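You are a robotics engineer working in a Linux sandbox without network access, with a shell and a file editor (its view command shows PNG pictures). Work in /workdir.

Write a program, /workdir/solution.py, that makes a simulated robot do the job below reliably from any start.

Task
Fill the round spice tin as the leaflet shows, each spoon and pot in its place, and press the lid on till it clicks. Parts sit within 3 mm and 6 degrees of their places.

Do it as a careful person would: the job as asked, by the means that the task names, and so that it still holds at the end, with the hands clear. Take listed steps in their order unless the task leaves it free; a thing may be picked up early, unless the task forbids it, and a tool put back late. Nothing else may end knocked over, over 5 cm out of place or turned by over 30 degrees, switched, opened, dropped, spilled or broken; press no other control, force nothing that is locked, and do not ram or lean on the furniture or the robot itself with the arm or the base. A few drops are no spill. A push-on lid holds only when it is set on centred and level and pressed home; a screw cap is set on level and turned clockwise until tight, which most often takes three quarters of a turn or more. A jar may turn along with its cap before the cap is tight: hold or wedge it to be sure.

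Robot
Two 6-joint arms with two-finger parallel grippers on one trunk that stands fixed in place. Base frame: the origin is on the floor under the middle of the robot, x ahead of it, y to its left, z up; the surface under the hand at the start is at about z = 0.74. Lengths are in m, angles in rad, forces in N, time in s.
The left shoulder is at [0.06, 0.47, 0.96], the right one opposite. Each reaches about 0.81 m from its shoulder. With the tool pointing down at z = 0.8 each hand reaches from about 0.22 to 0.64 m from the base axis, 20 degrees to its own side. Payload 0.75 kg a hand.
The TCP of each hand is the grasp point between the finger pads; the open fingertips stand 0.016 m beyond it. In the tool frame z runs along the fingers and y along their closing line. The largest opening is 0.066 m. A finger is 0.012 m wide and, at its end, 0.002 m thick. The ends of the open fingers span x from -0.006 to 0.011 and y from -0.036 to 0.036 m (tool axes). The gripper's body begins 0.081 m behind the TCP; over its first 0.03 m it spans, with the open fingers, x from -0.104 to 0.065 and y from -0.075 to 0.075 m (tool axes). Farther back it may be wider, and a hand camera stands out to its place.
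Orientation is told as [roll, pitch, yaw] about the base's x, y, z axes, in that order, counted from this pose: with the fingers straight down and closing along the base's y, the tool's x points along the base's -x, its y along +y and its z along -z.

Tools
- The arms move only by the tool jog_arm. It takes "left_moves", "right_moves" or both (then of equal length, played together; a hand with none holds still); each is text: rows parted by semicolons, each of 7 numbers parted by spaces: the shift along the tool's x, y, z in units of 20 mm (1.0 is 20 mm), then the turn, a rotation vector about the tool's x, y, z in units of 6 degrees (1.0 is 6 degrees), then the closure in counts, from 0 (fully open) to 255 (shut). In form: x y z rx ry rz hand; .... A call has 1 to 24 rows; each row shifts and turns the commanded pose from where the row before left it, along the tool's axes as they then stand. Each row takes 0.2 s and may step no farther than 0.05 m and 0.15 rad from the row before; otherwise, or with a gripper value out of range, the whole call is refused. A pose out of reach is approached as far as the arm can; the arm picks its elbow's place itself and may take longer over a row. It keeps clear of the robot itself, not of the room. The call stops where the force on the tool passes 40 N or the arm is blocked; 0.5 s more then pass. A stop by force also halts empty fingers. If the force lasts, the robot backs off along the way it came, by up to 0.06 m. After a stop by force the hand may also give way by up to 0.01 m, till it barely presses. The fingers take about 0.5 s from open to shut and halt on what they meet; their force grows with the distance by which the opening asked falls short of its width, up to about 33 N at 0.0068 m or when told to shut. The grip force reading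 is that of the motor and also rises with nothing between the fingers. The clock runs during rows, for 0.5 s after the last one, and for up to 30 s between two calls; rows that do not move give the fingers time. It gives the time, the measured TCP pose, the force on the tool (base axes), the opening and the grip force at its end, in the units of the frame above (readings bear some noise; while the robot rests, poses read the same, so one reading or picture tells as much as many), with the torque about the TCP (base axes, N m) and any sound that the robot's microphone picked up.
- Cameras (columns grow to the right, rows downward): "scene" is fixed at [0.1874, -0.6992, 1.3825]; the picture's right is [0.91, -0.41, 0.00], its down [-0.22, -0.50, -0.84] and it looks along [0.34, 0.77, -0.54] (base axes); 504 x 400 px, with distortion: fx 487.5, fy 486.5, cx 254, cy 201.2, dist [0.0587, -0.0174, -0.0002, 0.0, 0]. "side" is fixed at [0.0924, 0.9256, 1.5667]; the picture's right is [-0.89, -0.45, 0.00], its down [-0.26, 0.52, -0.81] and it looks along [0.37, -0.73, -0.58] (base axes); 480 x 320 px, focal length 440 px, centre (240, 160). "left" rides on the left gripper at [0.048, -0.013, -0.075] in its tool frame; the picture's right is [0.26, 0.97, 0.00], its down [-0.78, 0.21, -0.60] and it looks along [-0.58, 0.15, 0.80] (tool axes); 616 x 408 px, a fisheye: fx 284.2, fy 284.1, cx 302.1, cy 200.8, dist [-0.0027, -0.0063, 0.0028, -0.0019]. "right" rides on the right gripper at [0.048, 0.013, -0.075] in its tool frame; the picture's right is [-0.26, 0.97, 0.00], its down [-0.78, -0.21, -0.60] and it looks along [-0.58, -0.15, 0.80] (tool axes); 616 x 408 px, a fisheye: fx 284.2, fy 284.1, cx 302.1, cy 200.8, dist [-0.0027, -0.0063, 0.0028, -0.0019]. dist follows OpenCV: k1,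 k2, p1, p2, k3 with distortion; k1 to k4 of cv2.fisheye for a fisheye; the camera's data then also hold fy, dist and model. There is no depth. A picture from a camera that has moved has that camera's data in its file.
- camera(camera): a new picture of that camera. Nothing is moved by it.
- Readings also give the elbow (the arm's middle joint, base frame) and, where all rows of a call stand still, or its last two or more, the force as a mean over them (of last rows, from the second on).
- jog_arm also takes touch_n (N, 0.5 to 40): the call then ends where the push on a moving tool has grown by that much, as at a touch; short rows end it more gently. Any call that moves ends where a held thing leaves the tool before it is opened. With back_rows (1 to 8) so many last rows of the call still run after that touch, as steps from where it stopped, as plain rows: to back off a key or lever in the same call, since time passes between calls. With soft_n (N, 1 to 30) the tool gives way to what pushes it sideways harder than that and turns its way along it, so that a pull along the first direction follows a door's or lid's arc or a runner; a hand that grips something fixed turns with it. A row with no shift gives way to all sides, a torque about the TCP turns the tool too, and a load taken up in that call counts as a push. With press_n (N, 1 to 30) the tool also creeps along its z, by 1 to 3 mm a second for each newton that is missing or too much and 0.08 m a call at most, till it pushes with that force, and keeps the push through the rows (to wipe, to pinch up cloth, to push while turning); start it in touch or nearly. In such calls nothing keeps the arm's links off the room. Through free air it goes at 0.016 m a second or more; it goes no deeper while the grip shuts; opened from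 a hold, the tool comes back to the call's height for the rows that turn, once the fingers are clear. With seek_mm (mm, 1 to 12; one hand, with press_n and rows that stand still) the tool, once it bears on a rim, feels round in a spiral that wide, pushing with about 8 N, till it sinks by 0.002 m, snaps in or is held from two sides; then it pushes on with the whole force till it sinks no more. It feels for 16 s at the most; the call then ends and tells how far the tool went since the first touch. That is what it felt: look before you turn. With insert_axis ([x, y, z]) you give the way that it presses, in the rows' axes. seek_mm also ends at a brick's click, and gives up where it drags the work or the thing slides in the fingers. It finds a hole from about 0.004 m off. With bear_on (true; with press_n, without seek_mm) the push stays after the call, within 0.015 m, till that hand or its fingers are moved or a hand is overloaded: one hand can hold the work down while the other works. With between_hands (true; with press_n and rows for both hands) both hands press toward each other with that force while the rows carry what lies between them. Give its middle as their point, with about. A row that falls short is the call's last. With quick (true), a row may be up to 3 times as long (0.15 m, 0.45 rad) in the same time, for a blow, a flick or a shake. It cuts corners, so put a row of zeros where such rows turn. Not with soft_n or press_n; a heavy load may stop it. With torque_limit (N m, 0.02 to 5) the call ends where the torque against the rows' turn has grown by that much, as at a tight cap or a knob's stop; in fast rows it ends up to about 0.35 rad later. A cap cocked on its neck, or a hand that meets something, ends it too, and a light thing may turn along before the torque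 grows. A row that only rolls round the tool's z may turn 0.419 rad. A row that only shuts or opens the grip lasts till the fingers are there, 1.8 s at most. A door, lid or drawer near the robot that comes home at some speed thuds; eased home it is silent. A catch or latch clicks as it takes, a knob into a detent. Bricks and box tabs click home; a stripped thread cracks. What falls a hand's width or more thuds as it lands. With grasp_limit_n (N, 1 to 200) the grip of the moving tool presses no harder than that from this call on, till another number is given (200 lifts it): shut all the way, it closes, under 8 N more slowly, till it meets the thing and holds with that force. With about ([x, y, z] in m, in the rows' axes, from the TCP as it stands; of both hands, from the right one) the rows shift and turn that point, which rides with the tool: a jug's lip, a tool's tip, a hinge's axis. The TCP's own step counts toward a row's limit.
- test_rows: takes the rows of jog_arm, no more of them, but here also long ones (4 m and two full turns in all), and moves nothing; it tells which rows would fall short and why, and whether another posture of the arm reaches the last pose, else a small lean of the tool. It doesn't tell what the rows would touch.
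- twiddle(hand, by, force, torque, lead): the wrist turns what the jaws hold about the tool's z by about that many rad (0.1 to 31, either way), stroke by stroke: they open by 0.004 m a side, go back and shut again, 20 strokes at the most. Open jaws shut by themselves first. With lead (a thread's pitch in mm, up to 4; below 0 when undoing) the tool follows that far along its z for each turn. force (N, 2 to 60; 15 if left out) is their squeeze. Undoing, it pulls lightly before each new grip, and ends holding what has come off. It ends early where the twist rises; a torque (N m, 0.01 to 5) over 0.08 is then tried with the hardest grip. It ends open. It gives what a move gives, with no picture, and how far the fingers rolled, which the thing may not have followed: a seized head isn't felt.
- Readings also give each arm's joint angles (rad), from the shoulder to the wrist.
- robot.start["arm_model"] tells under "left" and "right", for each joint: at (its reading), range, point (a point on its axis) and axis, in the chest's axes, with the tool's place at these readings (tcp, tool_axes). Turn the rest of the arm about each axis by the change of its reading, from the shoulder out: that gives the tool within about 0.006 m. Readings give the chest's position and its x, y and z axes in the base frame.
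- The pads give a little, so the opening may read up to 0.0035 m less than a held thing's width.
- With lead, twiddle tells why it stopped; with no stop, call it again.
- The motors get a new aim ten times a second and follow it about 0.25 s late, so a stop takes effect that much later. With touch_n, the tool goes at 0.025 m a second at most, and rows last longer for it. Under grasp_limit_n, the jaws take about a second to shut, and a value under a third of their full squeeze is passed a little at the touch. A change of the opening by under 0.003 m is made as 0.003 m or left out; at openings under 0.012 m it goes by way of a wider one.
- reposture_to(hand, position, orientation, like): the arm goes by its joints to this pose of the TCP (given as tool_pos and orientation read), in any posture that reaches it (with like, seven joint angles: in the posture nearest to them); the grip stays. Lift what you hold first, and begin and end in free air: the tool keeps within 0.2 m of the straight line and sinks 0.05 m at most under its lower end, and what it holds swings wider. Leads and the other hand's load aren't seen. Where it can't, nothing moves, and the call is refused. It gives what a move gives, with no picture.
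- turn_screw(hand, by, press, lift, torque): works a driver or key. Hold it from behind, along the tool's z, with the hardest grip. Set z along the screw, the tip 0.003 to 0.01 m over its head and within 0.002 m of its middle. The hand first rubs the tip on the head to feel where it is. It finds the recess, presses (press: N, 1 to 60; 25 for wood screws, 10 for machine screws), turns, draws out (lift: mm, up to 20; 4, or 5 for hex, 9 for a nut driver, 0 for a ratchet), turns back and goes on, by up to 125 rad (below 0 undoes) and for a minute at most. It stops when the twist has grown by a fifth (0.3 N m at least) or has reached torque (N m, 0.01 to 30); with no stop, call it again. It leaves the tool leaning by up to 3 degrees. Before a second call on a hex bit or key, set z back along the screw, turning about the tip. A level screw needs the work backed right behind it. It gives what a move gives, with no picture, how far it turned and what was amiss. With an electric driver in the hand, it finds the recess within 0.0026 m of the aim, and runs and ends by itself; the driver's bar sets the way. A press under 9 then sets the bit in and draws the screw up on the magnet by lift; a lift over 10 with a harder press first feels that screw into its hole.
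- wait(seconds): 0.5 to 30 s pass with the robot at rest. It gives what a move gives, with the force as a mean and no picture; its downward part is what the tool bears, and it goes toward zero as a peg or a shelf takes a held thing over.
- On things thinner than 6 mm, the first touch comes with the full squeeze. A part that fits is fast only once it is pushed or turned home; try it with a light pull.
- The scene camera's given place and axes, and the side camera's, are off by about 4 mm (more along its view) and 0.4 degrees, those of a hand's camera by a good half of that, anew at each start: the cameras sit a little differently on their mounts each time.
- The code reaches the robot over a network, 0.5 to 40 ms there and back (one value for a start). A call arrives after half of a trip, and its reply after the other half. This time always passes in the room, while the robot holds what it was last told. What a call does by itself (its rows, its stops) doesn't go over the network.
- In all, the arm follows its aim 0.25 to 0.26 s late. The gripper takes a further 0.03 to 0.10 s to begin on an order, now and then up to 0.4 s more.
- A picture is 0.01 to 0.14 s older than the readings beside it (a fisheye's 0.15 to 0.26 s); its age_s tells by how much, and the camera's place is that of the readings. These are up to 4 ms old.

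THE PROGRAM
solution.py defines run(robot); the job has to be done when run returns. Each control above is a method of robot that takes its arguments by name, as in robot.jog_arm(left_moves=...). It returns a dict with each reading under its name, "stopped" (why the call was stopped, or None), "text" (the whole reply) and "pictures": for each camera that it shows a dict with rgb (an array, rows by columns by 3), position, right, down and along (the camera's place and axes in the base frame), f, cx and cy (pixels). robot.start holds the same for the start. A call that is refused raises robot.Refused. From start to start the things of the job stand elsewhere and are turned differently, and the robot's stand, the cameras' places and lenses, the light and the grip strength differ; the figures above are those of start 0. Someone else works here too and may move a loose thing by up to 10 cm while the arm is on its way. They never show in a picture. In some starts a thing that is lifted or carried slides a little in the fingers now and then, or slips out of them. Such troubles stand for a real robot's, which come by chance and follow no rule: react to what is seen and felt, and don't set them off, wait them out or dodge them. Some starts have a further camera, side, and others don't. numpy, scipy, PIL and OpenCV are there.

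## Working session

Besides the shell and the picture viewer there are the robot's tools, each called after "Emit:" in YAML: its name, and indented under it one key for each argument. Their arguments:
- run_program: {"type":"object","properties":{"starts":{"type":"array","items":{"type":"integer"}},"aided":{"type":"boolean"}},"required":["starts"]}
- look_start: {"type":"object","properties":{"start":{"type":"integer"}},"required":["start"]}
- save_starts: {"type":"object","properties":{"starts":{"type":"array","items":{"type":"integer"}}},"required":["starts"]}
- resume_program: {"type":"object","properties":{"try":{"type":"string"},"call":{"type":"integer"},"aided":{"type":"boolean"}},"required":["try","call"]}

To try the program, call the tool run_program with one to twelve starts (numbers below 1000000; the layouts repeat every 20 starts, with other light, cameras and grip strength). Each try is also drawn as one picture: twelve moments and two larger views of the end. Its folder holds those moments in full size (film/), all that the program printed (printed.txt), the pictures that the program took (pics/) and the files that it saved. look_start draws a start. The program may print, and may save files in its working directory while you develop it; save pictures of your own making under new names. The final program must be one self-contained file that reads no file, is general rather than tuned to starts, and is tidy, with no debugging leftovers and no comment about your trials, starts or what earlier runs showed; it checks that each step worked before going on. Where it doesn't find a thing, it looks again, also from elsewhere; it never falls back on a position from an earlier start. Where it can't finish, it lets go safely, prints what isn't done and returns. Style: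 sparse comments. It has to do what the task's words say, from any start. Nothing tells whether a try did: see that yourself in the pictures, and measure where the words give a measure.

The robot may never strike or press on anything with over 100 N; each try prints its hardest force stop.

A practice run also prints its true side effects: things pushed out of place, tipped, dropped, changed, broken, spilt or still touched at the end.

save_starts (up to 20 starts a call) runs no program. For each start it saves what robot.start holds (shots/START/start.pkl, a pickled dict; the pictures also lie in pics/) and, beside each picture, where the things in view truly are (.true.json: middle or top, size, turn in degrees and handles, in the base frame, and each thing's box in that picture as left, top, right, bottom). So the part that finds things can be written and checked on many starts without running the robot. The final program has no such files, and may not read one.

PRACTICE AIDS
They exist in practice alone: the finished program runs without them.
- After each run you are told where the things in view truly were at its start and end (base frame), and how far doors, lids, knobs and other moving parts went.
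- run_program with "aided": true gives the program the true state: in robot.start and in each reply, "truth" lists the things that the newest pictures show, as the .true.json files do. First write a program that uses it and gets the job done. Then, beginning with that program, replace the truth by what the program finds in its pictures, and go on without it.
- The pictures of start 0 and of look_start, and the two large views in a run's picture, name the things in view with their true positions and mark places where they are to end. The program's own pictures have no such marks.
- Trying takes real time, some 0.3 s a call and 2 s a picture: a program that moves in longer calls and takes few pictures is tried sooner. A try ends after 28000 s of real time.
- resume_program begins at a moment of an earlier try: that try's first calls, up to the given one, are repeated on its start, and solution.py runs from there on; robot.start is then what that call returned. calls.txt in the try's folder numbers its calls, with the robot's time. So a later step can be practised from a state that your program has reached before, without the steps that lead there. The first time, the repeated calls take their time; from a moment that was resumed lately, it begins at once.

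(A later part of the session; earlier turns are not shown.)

View /workdir/v/a.png

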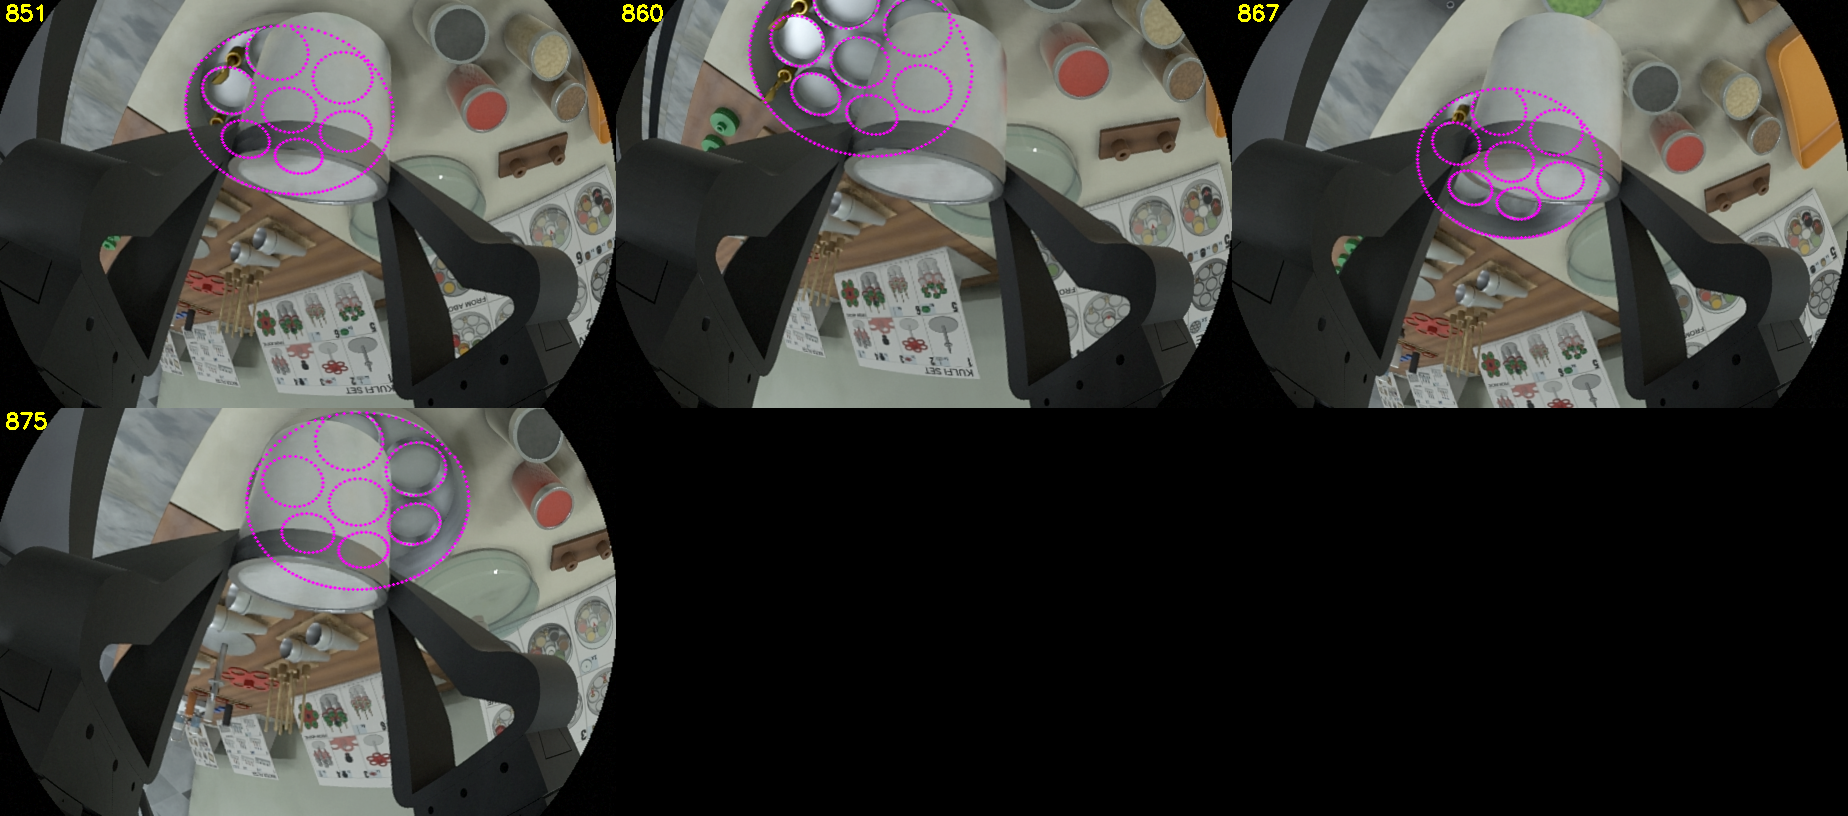

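```bash
cd /workdir && ls && wc -l src/*.py && cat src/a_geom.py src/b_arm.py
```

```text
D9.pkl
F26.pkl
__pycache__
an10.py
an11.py
an12.py
an13.py
an14.py
an2.py
an20.py
an21.py
an22.py
an23.py
an24.py
an25.py
an26.py
an27.py
an28.py
an29.py
an3.py
an30.py
an31.py
an32.py
an33.py
an34.py
an35.py
an36.py
an37.py
an38.py
an39.py
an4.py
an40.py
an41.py
an42.py
an43.py
an44.py
an45.py
an46.py
an47.py
an48.py
an49.py
an5.py
an50.py
an51.py
an52.py
an53.py
an54.py
an55.py
an56.py
an57.py
an58.py
an59.py
an6.py
an60.py
an61.py
an62.py
an63.py
an64.py
an65.py
an66.py
an67.py
an68.py
an69.py
an7.py
an70.py
an71.py
an72.py
an73.py
an74.py
an75.py
an76.py
an77.py
an78.py
an79.py
an8.py
an80.py
an81.py
an82.py
an83.py
an9.py
cal.pkl
cal.py
cal2.pkl
cal2.py
cal3.py
cl.py
e1.py
e2.py
e3.py
ed.py
ex1.py
ex10.py
ex11.py
ex2.py
ex3.py
ex4.py
ex5.py
ex6.py
ex7.py
ex8.py
ex9.py
ex_base.py
final.py
fing.py
fit1.pkl
fit1.py
fl.py
geo.py
geom.py
geom2.py
geom3.py
geom4.py
geom5.py
judge.py
kin.py
lab.py
lv.py
mk.sh
pics
pv.py
reach.py
replay.py
runs
shots
show.py
sl.py
slip.py
solution.py
src
src_bak1
src_bak2
src_bak3
src_bak4
src_bak5
src_bak6
start0
tm.py
truth.py
v
   92 src/a_geom.py
  253 src/b_arm.py
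  266 src/c_view.py
  114 src/d_things.py
   14 src/dev_head.py
  400 src/e_things.py
  208 src/f_plan.py
  558 src/g_job.py
   11 src/y_run.py
    5 src/z_dev.py
 1921 total
import collections
import copy
import functools
import itertools

import cv2
import numpy as np
from scipy.optimize import linear_sum_assignment
from scipy.spatial.distance import cdist

TABLE = 0.74
UP = np.array([0.0, 0.0, 1.0])
DOWNWARD = np.diag([-1.0, 1.0, -1.0])
rad, deg, norm = np.radians, np.degrees, np.linalg.norm


class Trouble(Exception):
    """A step did not work out."""


# ---------------------------------------------------------------- geometry

def rot(v):
    return cv2.Rodrigues(np.array(v, float))[0]


def rotvec(R):
    return cv2.Rodrigues(np.ascontiguousarray(R))[0].ravel()


def unit(v):
    return v / (norm(v, axis=-1, keepdims=True) + 1e-12)


def wrap(a):
    return (a + np.pi) % (2 * np.pi) - np.pi


def heading(a):
    a = np.asarray(a, float)
    return np.stack([np.cos(a), np.sin(a), np.zeros_like(a)], -1)


def frame(p=(0, 0, 0), R=None):
    T = np.eye(4)
    T[:3, 3] = p
    if R is not None:
        T[:3, :3] = R
    return T


def upright(p, yaw=0.0):
    return frame(p, rot(yaw * UP))


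def inv(T):
    return frame(-T[:3, :3].T @ T[:3, 3], T[:3, :3].T)


def apply(T, points):
    return np.asarray(points, float) @ T[:3, :3].T + T[:3, 3]


def shifted(T, d):
    return frame(T[:3, 3] + d, T[:3, :3])


def nudged(T, x):
    """T shifted by x[:3] and turned about its own origin by x[3:], both in world axes."""
    return frame(T[:3, 3] + x[:3], rot(x[3:]) @ T[:3, :3])


def gap(A, B):
    """The nudge that takes A to B."""
    return np.r_[B[:3, 3] - A[:3, 3], rotvec(B[:3, :3] @ A[:3, :3].T)]


def box(xs, ys, zs):
    return np.stack(np.meshgrid(xs, ys, zs), -1).reshape(-1, 3)


def yaw_of(T):
    return np.arctan2(T[1, 0], T[0, 0])


def lean_of(T):
    return np.arccos(np.clip(T[2, 2], -1, 1))


def hand_pose(p, azimuth, tilt=0.0):
    """Fingers closing level, pointing down and tilted outward toward the azimuth."""
    return frame(p, rot(azimuth * UP) @ rot([0, -tilt, 0]) @ DOWNWARD)


# ---------------------------------------------------------------- one arm

MAX_OPENING, TOE_IN, FINGERTIP = 0.066, rad(6.5), np.array([0.0047, 0, 0.0153])
# A running joint trails its aim by a droop plus or minus its friction, rad; the shoulder's grow with the arm's lever.
DROOP = np.array([0, -22, -5, 0, -1, 0]) * 1e-3
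FRICTION = np.array([3, 18, 8, 3, 3.5, 4]) * 1e-3
# Spread of the reading errors: base shift and turn, joint offsets, sag, tool shift and turn.
ERROR_SPREAD = np.r_[[0.008] * 3, [0.012] * 3, [0.04] * 6, [0.01] * 3, [0.002] * 3, [0.005] * 3]


class Arm:
    """Poses are true ones (readings corrected by the error model) unless named 'read'."""

    def __init__(self, robot, name):
        self.robot, self.name = robot, name
        start = robot.start
        model = start["arm_model"][name]
        points = np.array(model["point"])
        upper = points[3] - points[1]
        self.shoulder = points[1] + start["chest position"]
        self.upper, self.fore = norm(upper), norm(points[5] - points[3])
        self.wrist = norm(model["tcp"] - points[5])
        self.bend = np.arctan2(norm(upper[:2]), upper[2]) - model["at"][1]
        self.sign = np.sign(model["axis"][0][2])
        self.limits = np.delete(model["range"], 2, 0).T
        self.errors = np.zeros(len(ERROR_SPREAD))
        self.trims, self.way = np.zeros((2, 6)), np.ones(6)
        self.closure, self.sounds = 0, ""
        self.take(start)
        self.command = self.read
        self.given_mount = inv(self.read) @ camera_pose(start["pictures"][name])
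        self.mount, self.white = self.given_mount, None

    def take(self, reply):
        self.reply = reply
        self.sounds += str(reply.get("heard", ""))
        roll, pitch, yaw = reply[self.name + "_orientation"]
        R = rot([0, 0, yaw]) @ rot([0, pitch, 0]) @ rot([roll, 0, 0]) @ DOWNWARD
        self.read = frame(reply[self.name + "_tool_pos"], R)
        self.q = self.joints_of(self.read)
        self.opening = reply[self.name + "_opening"]

    def links(self, q):
        """Elbow, wrist centre and tool pose of the ideal arm."""
        s = self.sign
        out = heading(s * q[0])
        a, b = q[1] + self.bend, q[1] + q[2]
        elbow = self.shoulder + self.upper * (np.sin(a) * out + np.cos(a) * UP)
        wrist = elbow + self.fore * (np.sin(b) * out + np.cos(b) * UP)
        R = rot([0, 0, s * q[0]]) @ rot([0, b, 0]) @ rot([0, 0, s * q[3]]) @ rot([0, q[4], 0]) @ rot([0, 0, s * q[5]])
        return elbow, wrist, frame(wrist + self.wrist * R[:, 2], R)

    def joints_of(self, T):
        """Elbow-up joints of the ideal arm; past full stretch the elbow angle runs on below its range."""
        s = self.sign
        d = T[:3, 3] - self.wrist * T[:3, 2] - self.shoulder
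        azimuth, reach = np.arctan2(d[1], d[0]), norm(d)
        c = (reach ** 2 - self.upper ** 2 - self.fore ** 2) / (2 * self.upper * self.fore)
        flex = np.arccos(np.clip(c, -1, 1))
        q1 = np.arctan2(norm(d[:2]), d[2]) - self.bend
        q1 -= np.arctan2(self.fore * np.sin(flex), self.upper + self.fore * np.cos(flex))
        M = (rot([0, 0, azimuth]) @ rot([0, q1 + flex + self.bend, 0])).T @ T[:3, :3]
        return np.array([s * azimuth, q1, flex + self.bend - 10 * max(c - 1, 0), s * np.arctan2(M[1, 2], M[0, 2]),
                         np.arccos(np.clip(M[2, 2], -1, 1)), s * np.arctan2(M[2, 1], -M[2, 0])])

    def joint_errors(self, q, e):
        a, b = np.sin(q[1] + self.bend), np.sin(q[1] + q[2])
        c = np.sin(q[1] + q[2] + q[4])
        return e[6:12] + np.array([0, e[12] * (a + b - 1.5), e[13] * (b - 1), 0, e[14] * c, 0])

    @staticmethod
    def end_errors(e):
        return nudged(np.eye(4), e[:6]), nudged(np.eye(4), e[15:])

    def pose_at(self, q, errors=None):
        e = self.errors if errors is None else errors
        base, tool = self.end_errors(e)
        pivot = frame(self.shoulder)
        return pivot @ base @ inv(pivot) @ self.links(q + self.joint_errors(q, e))[2] @ tool

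    def joints_for(self, T):
        base, tool = self.end_errors(self.errors)
        pivot = frame(self.shoulder)
        q = self.joints_of(pivot @ inv(base) @ inv(pivot) @ T @ inv(tool))
        return q - self.joint_errors(q - self.joint_errors(q, self.errors), self.errors)

    @property
    def pose(self):
        return self.pose_at(self.q)

    def slack(self, T):
        """How far (rad) the arm stays from a joint's end, from full stretch, from a straight wrist and from the trunk."""
        q = self.joints_for(T)
        room = np.minimum(q - self.limits[0], self.limits[1] - q)
        trunk = 5 * (norm(T[:2, 3] - self.wrist * T[:2, 2]) - 0.21)
        return min(room[1] - 0.012, (q[2] - self.bend - 0.36) / 4, (q[4] - 0.12) / 2, 2.2 - abs(q[3]), room[[0, 2, 4, 5]].min() - 0.1, trunk)

    def send(self, aims, **options):
        """Plays the joint aims, a row each."""
        rows = []
        for q in aims:
            q = np.clip(q, self.limits[0] + 0.003, self.limits[1] - 0.003)
            q[2] = max(q[2], self.bend + 0.05)
            step = gap(self.command, self.links(q)[2])
            parts = int(max(norm(step[:3]) / 0.048, norm(step[3:]) / 0.145)) + 1
            for _ in range(parts):
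                back = self.command[:3, :3].T
                values = np.r_[back @ step[:3] / 0.02, back @ step[3:] / rad(6)] / parts
                rows.append(" ".join("%.5f" % v for v in values) + " %d" % self.closure)
                self.command = nudged(self.command, step / parts)
        for i in range(0, len(rows), 24):
            self.take(self.robot.jog_arm(**{self.name + "_moves": ";".join(rows[i:i + 24])}, **options))
            if self.reply["stopped"] or "out of reach" in self.reply["text"]:
                self.command = self.read
                raise Trouble("the %s arm was stopped: %s" % (self.name, self.reply["stopped"] or "out of reach"))

    def lead(self, q):
        lever = np.sin(q[1] + self.bend) + np.sin(q[1] + q[2]) + 0.4 * np.sin(q[1] + q[2] + q[4])
        return (DROOP + self.way * FRICTION) * [1, 0.2 + 0.55 * lever, 1, 1, 1, 1] + np.where(self.way > 0, *self.trims)

    def run_joints(self, path, learn=True, **options):
        """Follows the path, leading each joint by its friction; joints that need not move keep their aim."""
        aim, before, aims = self.joints_of(self.command), self.q, []
        moved = np.zeros(6, bool)
        for after in path:
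            moving = np.abs(after - before) > 3e-4
            self.way = np.where(moving, np.sign(after - before), self.way)
            if not aims and len(path) > 2:
                aims.append(np.where(moving, before + self.lead(before), aim))
            aim, before = np.where(moving, after + self.lead(after), aim), np.where(moving, after, before)
            aims.append(aim)
            moved |= moving
        self.send(aims + [aim], **options)
        if learn:
            lesson = 0.5 * moved * np.clip(path[-1] - self.q, -0.012, 0.012)
            self.trims = np.clip(self.trims + lesson * [self.way > 0, self.way < 0], -0.012, 0.012)

    def move(self, *poses, speed=0.15, learn=True):
        """Straight lines through the poses."""
        path, here = [], self.pose
        for T in poses:
            if self.slack(T) < -0.03:
                raise Trouble("a pose is out of the %s arm's reach" % self.name)
            step = gap(here, T)
            turn = np.abs(self.joints_for(T) - self.joints_for(here)).max()
            n = int(max(norm(step[:3]) / (0.2 * speed), norm(step[3:]) / (0.8 * speed), turn / 0.12)) + 1
            path += [self.joints_for(nudged(here, step * s)) for s in easing(n + (n > 2))]
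            here = T
        self.run_joints(np.array(path), learn)

    def swing(self, *poses):
        """By the joints through the poses, for the way through free air; the shoulder makes up for any sag on the way."""
        corners = np.array([self.q] + [self.joints_for(T) for T in poses])
        rows = np.cumsum(np.r_[0, (np.abs(np.diff(corners, axis=0)) / [0.05, 0.035, 0.07, 0.12, 0.12, 0.12]).max(1) + 0.5])
        steps = rows[-1] * easing(int(rows[-1]) + 2)
        path = np.array([np.interp(steps, rows, joint) for joint in corners.T]).T
        for q, height in zip(path, np.interp(steps, rows, [self.pose_at(q)[2, 3] for q in corners])):
            p = self.pose_at(q)[:3, 3]
            q[1] -= max(height - p[2], 0) / norm(p[:2] - self.shoulder[:2])
        self.run_joints(path)

    def slopes(self, q, at):
        """How a frame that rides with the tool moves with each joint."""
        here = self.pose_at(q) @ at
        return np.array([gap(here, self.pose_at(q + d) @ at) for d in np.eye(6) * 1e-4]).T * 1e4

    def settle(self, T, point, within, height, turn):
        """Brings a point that rides with the tool to where it lies at pose T, with as few joints as will do."""
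        at = frame(point)
        for ease in 1.13 ** np.arange(-2, 10).clip(0):
            scale = ease * np.array([within, within, height, turn, turn, turn])
            miss = gap(self.pose @ at, T @ at) / scale
            if max(norm(miss[:2]), abs(miss[2]), norm(miss[3:])) < 1:
                return
            J = self.slopes(self.q, at) / scale[:, None]
            for free in ([3], [4], [3, 4], [3, 4, 5], [0, 3, 4, 5], [1, 3, 4, 5], [2, 3, 4, 5], [0, 2, 3, 4, 5], list(range(6))):
                step = np.zeros(6)
                step[free] = np.linalg.lstsq(J[:, free], miss, rcond=None)[0]
                left = J @ step - miss
                if max(norm(left[:2]) / 0.6, abs(left[2]) / 0.85, norm(left[3:]) / 0.85) < 1:
                    break
            self.run_joints([self.q + step])
        raise Trouble("the %s arm did not come to its place" % self.name)

    def slide(self, rise, point, speed=0.04, learn=True):
        """Takes the point straight up or down. Base and elbow stay stuck in their friction, which keeps the line true."""
        at, free, scale = frame(point), [1, 3, 4, 5], np.array([1, 1, 1, 60, 60, 60])
        path, start = [self.q], self.pose @ at
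        for share in easing(int(abs(rise) / (0.2 * speed)) + 3):
            q = path[-1].copy()
            miss = gap(self.pose_at(q) @ at, shifted(start, share * rise * UP)) / scale
            q[free] += np.linalg.lstsq(self.slopes(q, at)[:, free] / scale[:, None], miss, rcond=None)[0]
            path.append(q)
        self.run_joints(np.array(path[1:]), learn)

    def grip(self, opening, rows=2, **options):
        self.closure = closure_for(opening)
        self.send([self.joints_of(self.command)] * rows, **options)
        return self.opening

    def press(self, until, most=34):
        """Pushes straight down, step by step, till that holds or the force is reached."""
        for _ in range(25):
            if until() or self.reply[self.name + "_force"][2] > most:
                break
            self.send([self.joints_of(shifted(self.command, -0.003 * UP))] * 2)

    def anchor(self, T):
        """A move through free air that also tells where the commanded pose stands."""
        R = T[:3, :3] @ DOWNWARD
        angles = [np.arctan2(R[2, 1], R[2, 2]), -np.arcsin(R[2, 0]), np.arctan2(R[1, 0], R[0, 0])]
        like = np.insert(self.joints_of(T), 2, 0)
        self.take(self.robot.reposture_to(hand=self.name, position=T[:3, 3].tolist(),
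                                          orientation=[float(a) for a in angles], like=like.tolist()))
        self.command = T

    def raised(self, T, z):
        """T lifted to this height at least, and drawn in so that the arm stretches no further."""
        elbow = min(self.joints_for(T)[2], self.bend + 0.7) - 0.001
        T, inward = shifted(T, max(z - T[2, 3], 0) * UP), -heading(self.bearing(T[:3, 3]))
        ways = (shifted(T, d * inward) for d in np.arange(0, 0.1, 0.002))
        return next((U for U in ways if self.slack(U) > 0 and self.joints_for(U)[2] > elbow), T)

    def viewpoint(self, point, azimuth, tilt, distance, bearing=rad(18)):
        """The pose that shows the point at this distance, the bearing ahead of the fingers' line."""
        T = hand_pose(np.zeros(3), azimuth, tilt)
        sight = self.mount[:3, 3] * [1, 0, 1] + distance * np.array([-np.sin(bearing), 0, np.cos(bearing)])
        return shifted(T, point - apply(T, sight))

    def bearing(self, point):
        return np.arctan2(point[1] - self.shoulder[1], point[0] - self.shoulder[0])

    def look(self):
        self.take(self.robot.wait(seconds=0.5))
        picture = self.robot.camera(camera=self.name)["pictures"][self.name]
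        q = self.joints_of(camera_pose(picture) @ inv(self.given_mount))
        return View(picture, self.pose_at(q), self.mount, self.opening, q, self.white)


def closure_for(opening):
    return int(round(255 * np.clip(1 - opening / MAX_OPENING, 0, 1)))


def easing(n):
    s = np.arange(1, n + 1) / n
    return 0.5 * s + 0.5 * np.sin(s * np.pi / 2)


def camera_pose(picture):
    u, _, v = np.linalg.svd(np.array([picture["right"], picture["down"], picture["along"]], float).T)
    return frame(picture["position"], u @ v)
```

```bash
cd /workdir && cat src/g_job.py
```

```text
# ---------------------------------------------------------------- the job

FREE_HEIGHT, CLEAR_HEIGHT, HOVER = TABLE + 0.21, TABLE + 0.085, 0.045
# Calibration views: azimuth from the shoulder's bearing, tilt, distance, bearing in the picture (degrees, m).
SIGHTS = [(0, 0, 0.21, 18), (0, 30, 0.2, 18), (45, 28, 0.22, 15), (75, 0, 0.24, 26), (0, -15, 0.22, 20), (0, 10, 0.33, 28),
          (-75, 0, 0.24, 26), (-45, 28, 0.22, 15), (0, 42, 0.22, 15), (-30, 8, 0.27, 33), (30, 8, 0.27, 33),
          (35, 50, 0.21, 8), (-35, 50, 0.21, 8)]
# Spots that a survey looks at, for the left hand and mirrored for the right.
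SURVEY = [(0.34, 0.13), (0.36, -0.04), (0.52, -0.02), (0.5, 0.13), (0.67, 0.11)]
# Where a thing is offered to its place, one try after the other: ahead of the fingers and to their left.
ENTRY_OFFSETS = np.array([(0, 0), (0, 0), (-2, 0), (2, 0), (-0.5, 1.8), (-0.5, -1.8), (-3.5, 0), (3.5, 0)]) * 1e-3


def parking(arm):
    side = np.sign(arm.shoulder[1])
    return hand_pose([0.33, 0.33 * side, TABLE + 0.3], -0.5 * side)


class Job:
    """load is the thing in the working hand, held its pose in that tool's frame, source the hand's pose where it was taken."""

    def __init__(self, robot):
        self.robot = robot
        self.left, self.right = self.arms = [Arm(robot, name) for name in ("left", "right")]
        self.things = leaflet()
        self.lid = self.things[-1]
        self.tin, self.rest, self.ground, self.shunned, self.surveys = None, [], [], [], 0
        self.working = self.watching = None
        self.load = self.held = self.source = None

    # moving

    def travel(self, arm, T):
        way = [arm.raised(U, FREE_HEIGHT) for U in (arm.pose, T) if U[2, 3] < FREE_HEIGHT - 0.02]
        arm.swing(*way, T)

    def park(self, arm):
        self.travel(arm, parking(arm))
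        self.working = None

    def go(self, arm, T):
        if self.working not in (None, arm):
            self.park(self.working)
        self.working = arm
        self.travel(arm, T)

    def watch(self, point):
        """Brings the idle hand's camera to bear on the point, if it can."""
        idle = self.left if self.working is self.right else self.right
        T = best_watch(idle, self.working, self.tin, point)
        if T is not None:
            self.watching = idle
            idle.swing(T)

    def end_watch(self):
        if self.watching:
            self.watching.swing(parking(self.watching))
            self.watching = None

    def wake(self):
        for arm in self.arms:
            arm.anchor(shifted(arm.read, 0.02 * UP))
            self.park(arm)

    def look_at(self, arm, point, distance=0.27, aside=0.0, least_tilt=0):
        """A view of the point from as steep as the arm can."""
        for tilt in rad(np.arange(least_tilt, 45, 5)):
            T = arm.viewpoint(point, arm.bearing(point) + aside, tilt, distance)
            if arm.slack(T) > 0.03:
                self.go(arm, T)
                return arm.look()
        return None

    # seeing

    def search_tin(self):
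        for x, y in ((0.42, -0.1), (0.35, -0.24), (0.42, 0.05), (0.58, -0.15)):
            point = np.array([x, y, TABLE])
            view = self.look_at(self.right, point, 0.33)
            fit = view and find_tin(view, point)
            if fit:
                return upright(np.r_[fit.pose[:2, 3], TABLE], yaw_of(fit.pose))
        raise Trouble("the tin was not found")

    def sights(self, arm, tin):
        """Views of the empty tin from all round, each with its fit."""
        middle, views = tin[:3, 3] + RING_HEIGHT * UP, []
        for azimuth, tilt, distance, bearing in SIGHTS:
            T = arm.viewpoint(middle, arm.bearing(middle) + rad(azimuth), rad(tilt), distance, rad(bearing))
            if arm.slack(T) > 0.02:
                arm.swing(T) if views else self.go(arm, T)
                views.append(arm.look())
        if len(views) < 4:
            raise Trouble("the tin is out of the %s hand's sight" % arm.name)
        arm.mount, sights = fit_mount(views), []
        for view in views:
            view.mount = arm.mount
            fit = find_tin(view, middle, 0.16)
            note('cal', h=arm.name, v=view, T=fit and fit.pose, w=fit and fit.weight, share=fit and fit.share)
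            if fit:
                fit.pose = turned_like(fit.pose, tin)
                sights.append((arm, view, fit))
        if len(sights) < 4:
            raise Trouble("the %s hand had too few views of the tin" % arm.name)
        arm.white = np.median([floor_colour(view, fit.pose) for _, view, fit in sights], 0)
        return sights

    def calibrate(self):
        """Learns each arm's reading errors from views of the empty tin, which must stand still meanwhile."""
        tin = self.search_tin()
        sights = self.sights(self.right, tin) + self.sights(self.left, tin)
        _, first_view, first = sights[0]
        self.go(self.right, first_view.tool)
        last = find_tin(self.right.look(), tin[:3, 3], 0.16)
        note('msg', text='tin again %s' % (last and (1e3 * (last.pose - first.pose)[:3, 3]).round(1)))
        if not last or norm((last.pose - first.pose)[:2, 3]) > 0.005:
            raise Trouble("the tin was moved")
        tin, misses = fit_errors(self.arms, sights, tin)
        tints = np.nanmedian([socket_tints(view, fit.pose) for _, view, fit in sights], 0)
        self.tin = sixth_turn(tin, np.minimum(tints, np.roll(tints, -1)).argmax())
        self.ground += list(circle(self.tin[:3, 3], TIN_RADIUS, 16)[0])
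        note('calib', tin=self.tin, misses=misses, tints=tints, errors=[a.errors for a in self.arms])

    def survey(self):
        """Finds everything that is not yet in its place, each time from a little elsewhere."""
        views, offset = [], 0.025 * (self.surveys > 0) * heading(2.4 * self.surveys) + (TABLE + 0.04) * UP
        self.surveys += 1
        for arm in sorted(self.arms, key=lambda arm: arm is not self.working):
            views += [self.look_at(arm, offset + [x, y * np.sign(arm.shoulder[1]), 0]) for x, y in SURVEY]
        views = [view for view in views if view]
        note('survey', views=views)
        self.locate(views)

    def locate(self, views):
        """First as things standing on the table; what had gone missing is also sought in any other pose."""
        loose = [thing for thing in self.things if not self.placed(thing)]
        missing = [thing for thing in loose if thing.pose is None and thing.round]
        for kind in (Spoon, Pot, Lid):
            things = [thing for thing in loose if isinstance(thing, kind)]
            if things:
                apart = TIN_RADIUS + 0.8 * max(solid[2] for solid in kind.solids)
                spots = [(score, T) for score, T in spots_of(things[0], views, 21) if norm((T - self.tin)[:2, 3]) > apart]
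                for thing, pose in zip(things, kind.assign(things, spots, views)):
                    thing.pose, thing.seated, thing.relayed = pose, False, False
        feet = [spoon.pose[:3, 3] * [1, 1, 0] + TABLE * UP for spoon in loose if not spoon.round and spoon.pose is not None]
        if len(feet) == 2 and norm(feet[0] - feet[1]) < 0.08:
            self.rest = np.mean(feet, 0) + np.linspace(-0.04, 0.04, 5)[:, None] * unit(feet[0] - feet[1])
        for thing in loose:
            if self.surveys > 1 and (thing.pose is None or thing in missing):
                thing.pose = thing.search([self.screened(view, thing) for view in views], self.tin)
            if thing.pose is not None:
                self.ground += list(circle(apply(thing.pose, thing.middle), thing.solids[0][2] + 0.005, 16)[0])
        note('found', poses={t.name + str(i): t.pose for i, t in enumerate(self.things)})

    @property
    def filled(self):
        return [pot.ring for pot in self.things if isinstance(pot, Pot) and pot.seated]

    def filled_outline(self, eye):
        """The edges of the tin and of the pots in it."""
        edges = tin_outline(eye, self.filled) + socket_outline(eye)
        for pot in self.things:
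            if pot.seated and isinstance(pot, Pot):
                T = inv(self.tin) @ pot.pose
                edges += [(apply(T, points), along @ T[:3, :3].T, response) for points, along, response in pot.outline(T)(eye)[:2]]
        return edges

    def screened(self, view, but=None):
        """The view, told what stands in the way."""
        if self.load:
            self.load.pose = self.working.pose @ self.held
        view.screens = [thing.screen for thing in self.things if thing.pose is not None and thing is not but]
        return view

    def fit_tin(self, view):
        """Two fits: of all that is seen of the tin and its pots, and from there of the tin's own edges."""
        whole = Fit([self.screened(view)], self.filled_outline, self.tin, [0.003, 0.003, 0.002, 0.01, 0.01, 0.02], (8, 5, 3, 2, 2))
        own = Fit([view], lambda eye: tin_outline(eye, self.filled), whole.pose, [0.0003] * 3 + [0.002] * 3, (2,))
        note('tin', v=view, T=own.pose, share=own.share, count=own.count, whole=whole.count, ws=whole.share)
        return whole, own

    def see_tin(self, view):
        """The tin as this view has it."""
        whole, own = self.fit_tin(view)
        if whole.seen < 30:
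            return self.tin
        if whole.share < 0.3 and (own.share < 0.4 or own.count < 10):
            raise Trouble("the tin is not where it was")
        self.note_tin(own.pose)
        return own.pose

    def note_tin(self, T):
        """The tin stands here, and what is in it has gone along."""
        T = upright(np.r_[T[:2, 3], TABLE], yaw_of(T))
        for thing in self.things:
            if thing.pose is not None and thing is not self.load and norm((thing.pose - self.tin)[:2, 3]) < TIN_RADIUS:
                thing.pose = T @ inv(self.tin) @ thing.pose
        self.tin = T

    def refind_tin(self, arm):
        last = self.tin
        for offset in (0, *0.07 * heading(rad([0, 120, 240]))):
            view, fits = self.look_at(arm, last[:3, 3] + offset, 0.3), []
            for T in [last] + tin_spots(view, last[:3, 3], 0.26, yaw_of(last), self.filled) if view else []:
                self.note_tin(T)
                fits.append(self.fit_tin(view))
            fits = [(whole.count, own.pose) for whole, own in fits if max(whole.share, own.share) > 0.42 and whole.count > 100]
            if fits:
                self.note_tin(max(fits, key=lambda fit: fit[0])[1])
                self.ground += list(circle(self.tin[:3, 3], TIN_RADIUS, 16)[0])
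                return
        self.note_tin(last)
        raise Trouble("the tin was not found")

    def sight_of_tin(self, arm, T):
        """T steepened and drawn back until the camera has half of the tin in view."""
        ahead = heading(azimuth_of(T))
        steep = hand_pose(T[:3, 3], azimuth_of(T), min(tilt_of(T), rad(38)))
        to_tin = self.tin[:3, 3] + RING_HEIGHT * UP - (steep @ arm.mount)[:3, 3]
        back = max(-to_tin[2] * np.tan(tilt_of(steep)) - to_tin @ ahead, 0)
        return max((shifted(steep, -d * ahead) for d in back + np.array([0, -0.02, 0.02, -0.04, 0.04, 0.07])),
                   key=lambda U: min(arm.slack(U), 0.03))

    def aligned(self, views, thing):
        """The tin's pose in the first view. The other views are made to agree with it, and all are screened for the thing."""
        tins = [self.see_tin(view) for view in views]
        for view, tin in zip(views, tins):
            self.screened(view, thing).tool = tins[0] @ inv(tin) @ view.tool
        return tins[0]

    def see_loose(self, views, thing):
        """Updates the pose of a thing that is to be picked up."""
        fit = thing.fit([self.screened(view, thing) for view in views], thing.pose)
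        if not fit:
            thing.pose = None
            raise Trouble("the %s is not where it was" % thing.name)
        thing.pose = fit.pose

    def see_seated(self, views, thing):
        """Updates the pose of a thing in its place, and whether it sits well. Returns whether it was seen."""
        tin = self.aligned(views, thing)
        fit = thing.fit(views, upright((tin @ thing.place)[:3, 3], yaw_of(thing.pose)), seated=True)
        if fit:
            thing.pose = fit.pose
        thing.seated = bool(fit) and thing.sits(tin)
        return bool(fit)

    def see_held(self, free=True):
        """Updates how the load lies in the hand. Returns the tin's pose."""
        views = [arm.look() for arm in (self.working, self.watching) if arm]
        self.check_grip()
        tin = self.aligned(views, self.load)
        fit = self.load.fit_held(views, views[0].tool @ self.held, free)
        if fit:
            self.held = inv(views[0].tool) @ fit.pose
        elif free:
            name = self.load.name
            if self.load.round:
                self.set_down(self.source)
            raise Trouble("the %s was not seen in the hand" % name)
        return tin

    def inspect(self, things):
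        """Sees from three sides whether these things sit in their places."""
        point = np.mean([apply(self.tin @ thing.place, thing.grip_point) for thing in things], 0)
        arm = min(self.arms, key=lambda arm: norm(point - arm.shoulder))
        views = [self.look_at(arm, point, 0.165 + 0.005 * len(things), aside, 10) for aside in rad([-60, 60, 0])]
        views = [view for view in reversed(views) if view]
        if not views:
            raise Trouble("the tin is out of reach")
        for thing in things:
            if not self.see_seated(views, thing):
                thing.pose = None
                raise Trouble("the %s is not in its place" % thing.name)

    # handling

    def placed(self, thing):
        return thing.pose is not None and thing is not self.load and norm((self.tin @ thing.place - thing.pose)[:3, 3]) < 0.008

    def scene(self, *but):
        return Scene(self.tin, [thing for thing in self.things if thing not in but], self.rest, self.ground, self.shunned)

    def holds(self):
        """Whether the load is still in the hand; if not, its place is unknown."""
        if self.load and self.working.opening < self.load.thickness - 0.007:
            self.load.pose, self.load = None, None
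        return self.load is not None

    def check_grip(self):
        name = self.load.name
        if not self.holds():
            raise Trouble("the %s has slipped out" % name)

    def close_on(self, thing, plan, see, force=200, height=0.003):
        """Grips the thing, whose pose see(views, thing) keeps up to date."""
        def aim(rise):
            return frame(apply(thing.pose, plan.point) + rise * UP, plan.start[:3, :3]) @ frame(-plan.pad)

        arm = plan.arm
        arm.closure = closure_for(plan.width + GAPE)
        self.shunned.append(plan.start)
        self.go(arm, aim(HOVER))
        see([arm.look()], thing)
        arm.settle(aim(0.035), plan.pad, within=0.001, height=0.004, turn=rad(2))
        arm.slide(apply(thing.pose, plan.point)[2] - apply(arm.pose, plan.pad)[2], plan.pad, 0.06)
        see([arm.look()], thing)
        arm.settle(aim(0), plan.pad, within=0.001, height=height, turn=rad(4))
        arm.grip(0, rows=5 if force > 8 else 12, grasp_limit_n=force)
        thing.seated = False
        held = inv(arm.pose) @ thing.gripped(arm.pose, arm.opening)
        note('gripped', name=thing.name, opening=arm.opening, held=held)
        if not thing.thickness - 0.007 < arm.opening < plan.width + 0.005:
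            raise Trouble("the %s was not gripped" % thing.name)
        self.shunned.pop()
        self.load, self.source = thing, arm.pose
        self.held = shifted(held, [0, -apply(held, plan.point)[1], 0])

    def let_go(self):
        """Opens and rises."""
        arm, thing = self.working, self.load
        thing.pose = arm.pose @ self.held
        arm.grip(max(thing.release, arm.opening + 0.008), rows=4)
        self.load = None
        arm.slide(0.035, thing.pad, 0.06)

    def draw_rest(self, other):
        """Where the other spoon is hard to reach, draws their rest a little nearer by the spoon in the hand."""
        arm, apart = self.working, (self.load.pose - other.pose)[:3, 3] * [1, 1, 0]
        plan = best_grip(self.arms, self.scene(self.load, other), other, self.tin @ other.place)
        if norm(apart) < 0.08 and (not plan or plan.merit < -8.5):
            arm.slide(0.005, self.held[:3, 3])
            arm.move(shifted(arm.pose, 0.03 * unit(apart)), speed=0.03)
            self.source, other.pose = shifted(self.source, 0.03 * unit(apart)), shifted(other.pose, 0.03 * unit(apart))
            self.rest = [spot + 0.03 * unit(apart) for spot in self.rest]
            note('msg', text='drew the rest')

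    def put(self):
        """Takes the load to its place, lets go and sees whether it sits."""
        arm, thing = self.working, self.load
        place = thing.place @ upright(np.zeros(3), best_turn(arm, self.scene(thing), thing, self.held, self.tin @ thing.place))
        usual = self.tin @ place @ inv(self.held)

        def aim(height, offset=(0, 0)):
            return hand_for(arm, self.held, shifted(tin @ place, rot(azimuth_of(usual) * UP) @ [*offset, height]), usual)

        def height():
            return (arm.pose @ self.held)[2, 3] - (tin @ place)[2, 3]

        def slide_to(level, speed=0.04, learn=True):
            arm.slide(level - height(), self.held[:3, 3], speed, learn)

        arm.slide(0.025, self.held[:3, 3], 0.06)
        over = arm.raised(usual, CLEAR_HEIGHT + thing.grip_height + 0.025 * (thing is self.lid))
        arm.swing(*carry_path(arm, arm.pose, self.sight_of_tin(arm, over), over[2, 3]))
        tin = self.see_held() if thing.round else self.see_tin(arm.look())
        arm.swing(arm.raised(aim(0), over[2, 3]))
        arm.move(aim(thing.entry + 0.02, (0.003, 0)), speed=0.08)
        if not thing.round:
            self.watch(apply(tin @ place, thing.entry * UP))
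        for offset in ENTRY_OFFSETS:
            tin = self.see_held()
            arm.settle(aim(thing.entry + 0.018, offset), self.held[:3, 3], within=0.001, height=0.004, turn=rad(1.5))
            slide_to(thing.entry + 0.006)
            arm.settle(aim(thing.entry + 0.006, offset), self.held[:3, 3], within=0.0006, height=0.003, turn=rad(5))
            slide_to(max(thing.entry - 0.01, thing.drop), 0.025, False)
            tin = self.see_held(free=False)
            mouth = apply(inv(tin @ place) @ arm.pose @ self.held, (thing.entry - height()) * UP)
            note('down', name=thing.name, miss=np.r_[mouth[:2], height()], lean=lean_of(arm.pose @ self.held))
            if height() < thing.entry - 0.006 and norm(mouth[:2]) < 0.0035:
                break
            slide_to(thing.entry + 0.02, learn=False)
        else:
            self.shunned.append(usual)
            if thing.round:
                self.set_down(self.source)
            raise Trouble("the %s did not go in" % thing.name)
        if height() > thing.drop + 0.002:
            slide_to(thing.drop, 0.025, False)
        self.end_watch()
        self.let_go()
        if isinstance(thing, Pot):
            self.see_seated([arm.look()], thing)
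        if not thing.seated:
            self.inspect([thing])

    def square_up(self, spoon):
        """Turns a spoon in its socket by pinching its bowl, and rights it by bringing the bowl over the socket."""
        yaw = yaw_of(spoon.pose) + np.clip(wrap(yaw_of(self.tin) - yaw_of(spoon.pose)), -rad(48), rad(48))
        plan = best_pinch(self.arms, self.scene(spoon), spoon, upright((self.tin @ spoon.place)[:3, 3], yaw))
        if not plan:
            raise Trouble("no grip was found to turn the spoon")
        self.close_on(spoon, plan, self.see_seated, force=5, height=0.0015)
        arm = plan.arm
        miss = (self.tin @ spoon.place)[:3, 3] - apply(arm.pose @ self.held, plan.point)
        note('msg', text='miss %s' % (1e3 * miss[:2]).round(1))
        arm.settle(shifted(arm.pose, miss * [1, 1, 0]), plan.pad, within=0.0007, height=0.002, turn=rad(2))
        self.let_go()
        self.inspect([spoon])

    def take_spoon(self, spoon, plan):
        """Turns the spoon to face the fingers first and holds it upright, since a canted one carries its rest along."""
        arm, foot = plan.arm, None
        if abs(spoon.spin(azimuth_of(plan.start) - yaw_of(spoon.pose))) > rad(15):
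            self.close_on(spoon, plan, self.see_loose, force=5)
            foot = apply(spoon.pose, plan.point) - plan.point
            self.let_go()
        self.close_on(spoon, plan, self.see_loose)
        if foot is not None:
            stem = unit(apply(arm.pose @ self.held, plan.point) - foot)
            note('msg', text='stem %s' % (deg(stem[:2]).round(1),))
            goal = frame(foot, rot(np.cross(stem, UP))) @ frame(-foot) @ arm.pose
            arm.settle(goal, apply(inv(arm.pose), foot), within=0.0015, height=0.003, turn=rad(2.5))
        for other in self.things:
            if not other.round and other is not spoon and other.pose is not None and stands(other.pose) and not self.placed(other):
                self.draw_rest(other)

    def relay(self, thing, plan):
        """Moves a thing to a free spot, from where it is easier to put in its place."""
        self.close_on(thing, plan, self.see_loose)
        self.set_down(plan.end)
        thing.pose, thing.relayed = thing.laid_flat(thing.pose), True

    def fetch(self, thing):
        """Picks the thing up, or brings it nearer to that."""
        if thing.pose is None:
            raise Trouble("the %s was not found" % thing.name)
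        scene, pot, fallen = self.scene(thing), isinstance(thing, Pot), not stands(thing.pose)
        plan = None if pot and fallen else best_grip(self.arms, scene, thing, self.tin @ thing.place)
        awkward = not plan or pot and plan.merit < -4.5 and not thing.relayed
        detour = best_relay(self.arms, scene, thing) if awkward and thing is not self.lid else None
        if detour:
            self.relay(thing, detour)
        elif not plan:
            raise Trouble("no grip was found for the %s" % thing.name)
        elif thing.round or fallen:
            self.close_on(thing, plan, self.see_loose)
        else:
            self.take_spoon(thing, plan)

    def press_lid(self):
        """Presses the knob with the shut fingertips till the lid snaps home."""
        def aim(arm, height):
            top = apply(self.lid.pose, (KNOB_HEIGHT + height) * UP)
            return hand_pose(top, arm.bearing(top)) @ frame(-FINGERTIP)

        arm = max(self.arms, key=lambda arm: min(arm.slack(aim(arm, 0)), 0.15) + 0.01 * (arm is self.working))
        arm.closure = closure_for(MAX_OPENING)
        self.go(arm, aim(arm, 0.04))
        self.lid.seated = False
        if not self.see_seated([arm.look()], self.lid):
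            raise Trouble("the lid is not where it was")
        arm.grip(0, rows=4)
        arm.settle(aim(arm, 0.025), FINGERTIP, within=0.0015, height=0.005, turn=rad(3))
        arm.slide(aim(arm, 0.005)[2, 3] - arm.pose[2, 3], FINGERTIP)
        arm.press(lambda: self.snapped)
        arm.press(lambda: False, arm.reply[arm.name + "_force"][2] + 3)
        arm.send([arm.joints_of(shifted(arm.read, 0.035 * UP))] * 2)
        self.lid.seated = self.snapped

    def set_down(self, T):
        """Carries the load to where the hand has this pose, and lets go."""
        arm, foot = self.working, self.held[:3, 3]
        height = max(arm.pose[2, 3], CLEAR_HEIGHT + 0.04)
        arm.slide(min(height - arm.pose[2, 3], 0.025), foot, 0.06)
        arm.swing(*carry_path(arm, arm.pose, T, height))
        arm.move(shifted(T, 0.035 * UP), speed=0.08)
        arm.settle(shifted(T, 0.03 * UP), foot, within=0.0015, height=0.004, turn=rad(3))
        arm.slide(T[2, 3] + 0.001 - arm.pose[2, 3], foot, learn=False)
        self.check_grip()
        self.let_go()

    def come_clear(self):
        """Takes the hands up from whatever they are at."""
        self.end_watch()
        arm = self.working
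        if arm:
            arm.take(self.robot.wait(seconds=1.5))
            if not self.holds() and arm.closure == closure_for(0) and arm.opening > 0.002:
                arm.grip(arm.opening + 0.012, rows=4)
            if arm.pose[2, 3] < CLEAR_HEIGHT + 0.02:
                arm.slide(0.04, np.zeros(3), learn=False)

    def recover(self, give_up_load):
        self.come_clear()
        if self.holds() and give_up_load:
            self.set_down(self.source)
        if not self.load:
            for arm in self.arms:
                arm.closure = closure_for(MAX_OPENING)
        if self.tin is not None:
            self.refind_tin(self.working if self.load else self.right)
            if not self.load:
                self.survey()

    # the whole

    @property
    def snapped(self):
        return any(word in arm.sounds for arm in self.arms for word in ("snap", "click"))

    def pending(self):
        """The first thing of the leaflet that still needs work; a spoon that stays askew in its socket is left so."""
        return next((thing for thing in self.things
                     if not thing.seated and (thing.round or thing.tries < 14 or not self.placed(thing))), None)

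    def covered(self):
        return self.lid.pose is None or norm((self.lid.pose - self.tin)[:2, 3]) < 1.9 * TIN_RADIUS

    def advance(self):
        """The next step of the leaflet, or a correction."""
        if self.tin is None:
            self.calibrate()
            return self.survey()
        if self.pending() is self.lid and not self.load and not self.covered():
            self.inspect(self.things[:-1])
        thing = self.load or self.pending()
        if thing is None:
            return self.press_lid()
        thing.tries += 1
        if not thing.round and self.placed(thing):
            self.square_up(thing)
        elif not self.load:
            self.fetch(thing)
        if self.load:
            self.put()
        note('say', text=thing.name[:2] + '-+'[int(thing.seated)])

    def work(self):
        self.wake()
        troubles, in_a_row = 0, 0
        for _ in range(90):
            if self.snapped or troubles > 30 or in_a_row > 6 or max(thing.tries for thing in self.things) > 16:
                break
            try:
                if in_a_row:
                    self.recover(in_a_row > 2)
                self.advance()
                in_a_row = 0
            except (Trouble, self.robot.Refused) as trouble:
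                print("Trying again:", trouble)
                note('msg', text=str(trouble))
                troubles, in_a_row = troubles + 1, in_a_row + 1

    def leave(self):
        """Lets go of any load where it was taken, and takes the hands away."""
        for step in (self.come_clear, lambda: self.holds() and self.set_down(self.source), lambda: self.working and self.park(self.working)):
            try:
                step()
            except (Trouble, self.robot.Refused) as trouble:
                print("While leaving:", trouble)

    def report(self):
        undone = ["the %s is not in its place" % thing.name for thing in self.things if not thing.seated]
        undone += ["the lid is not pressed home"] * (not self.snapped)
        print("Not done: " + "; ".join(undone) if undone else "The tin is filled and its lid has clicked home.")
```

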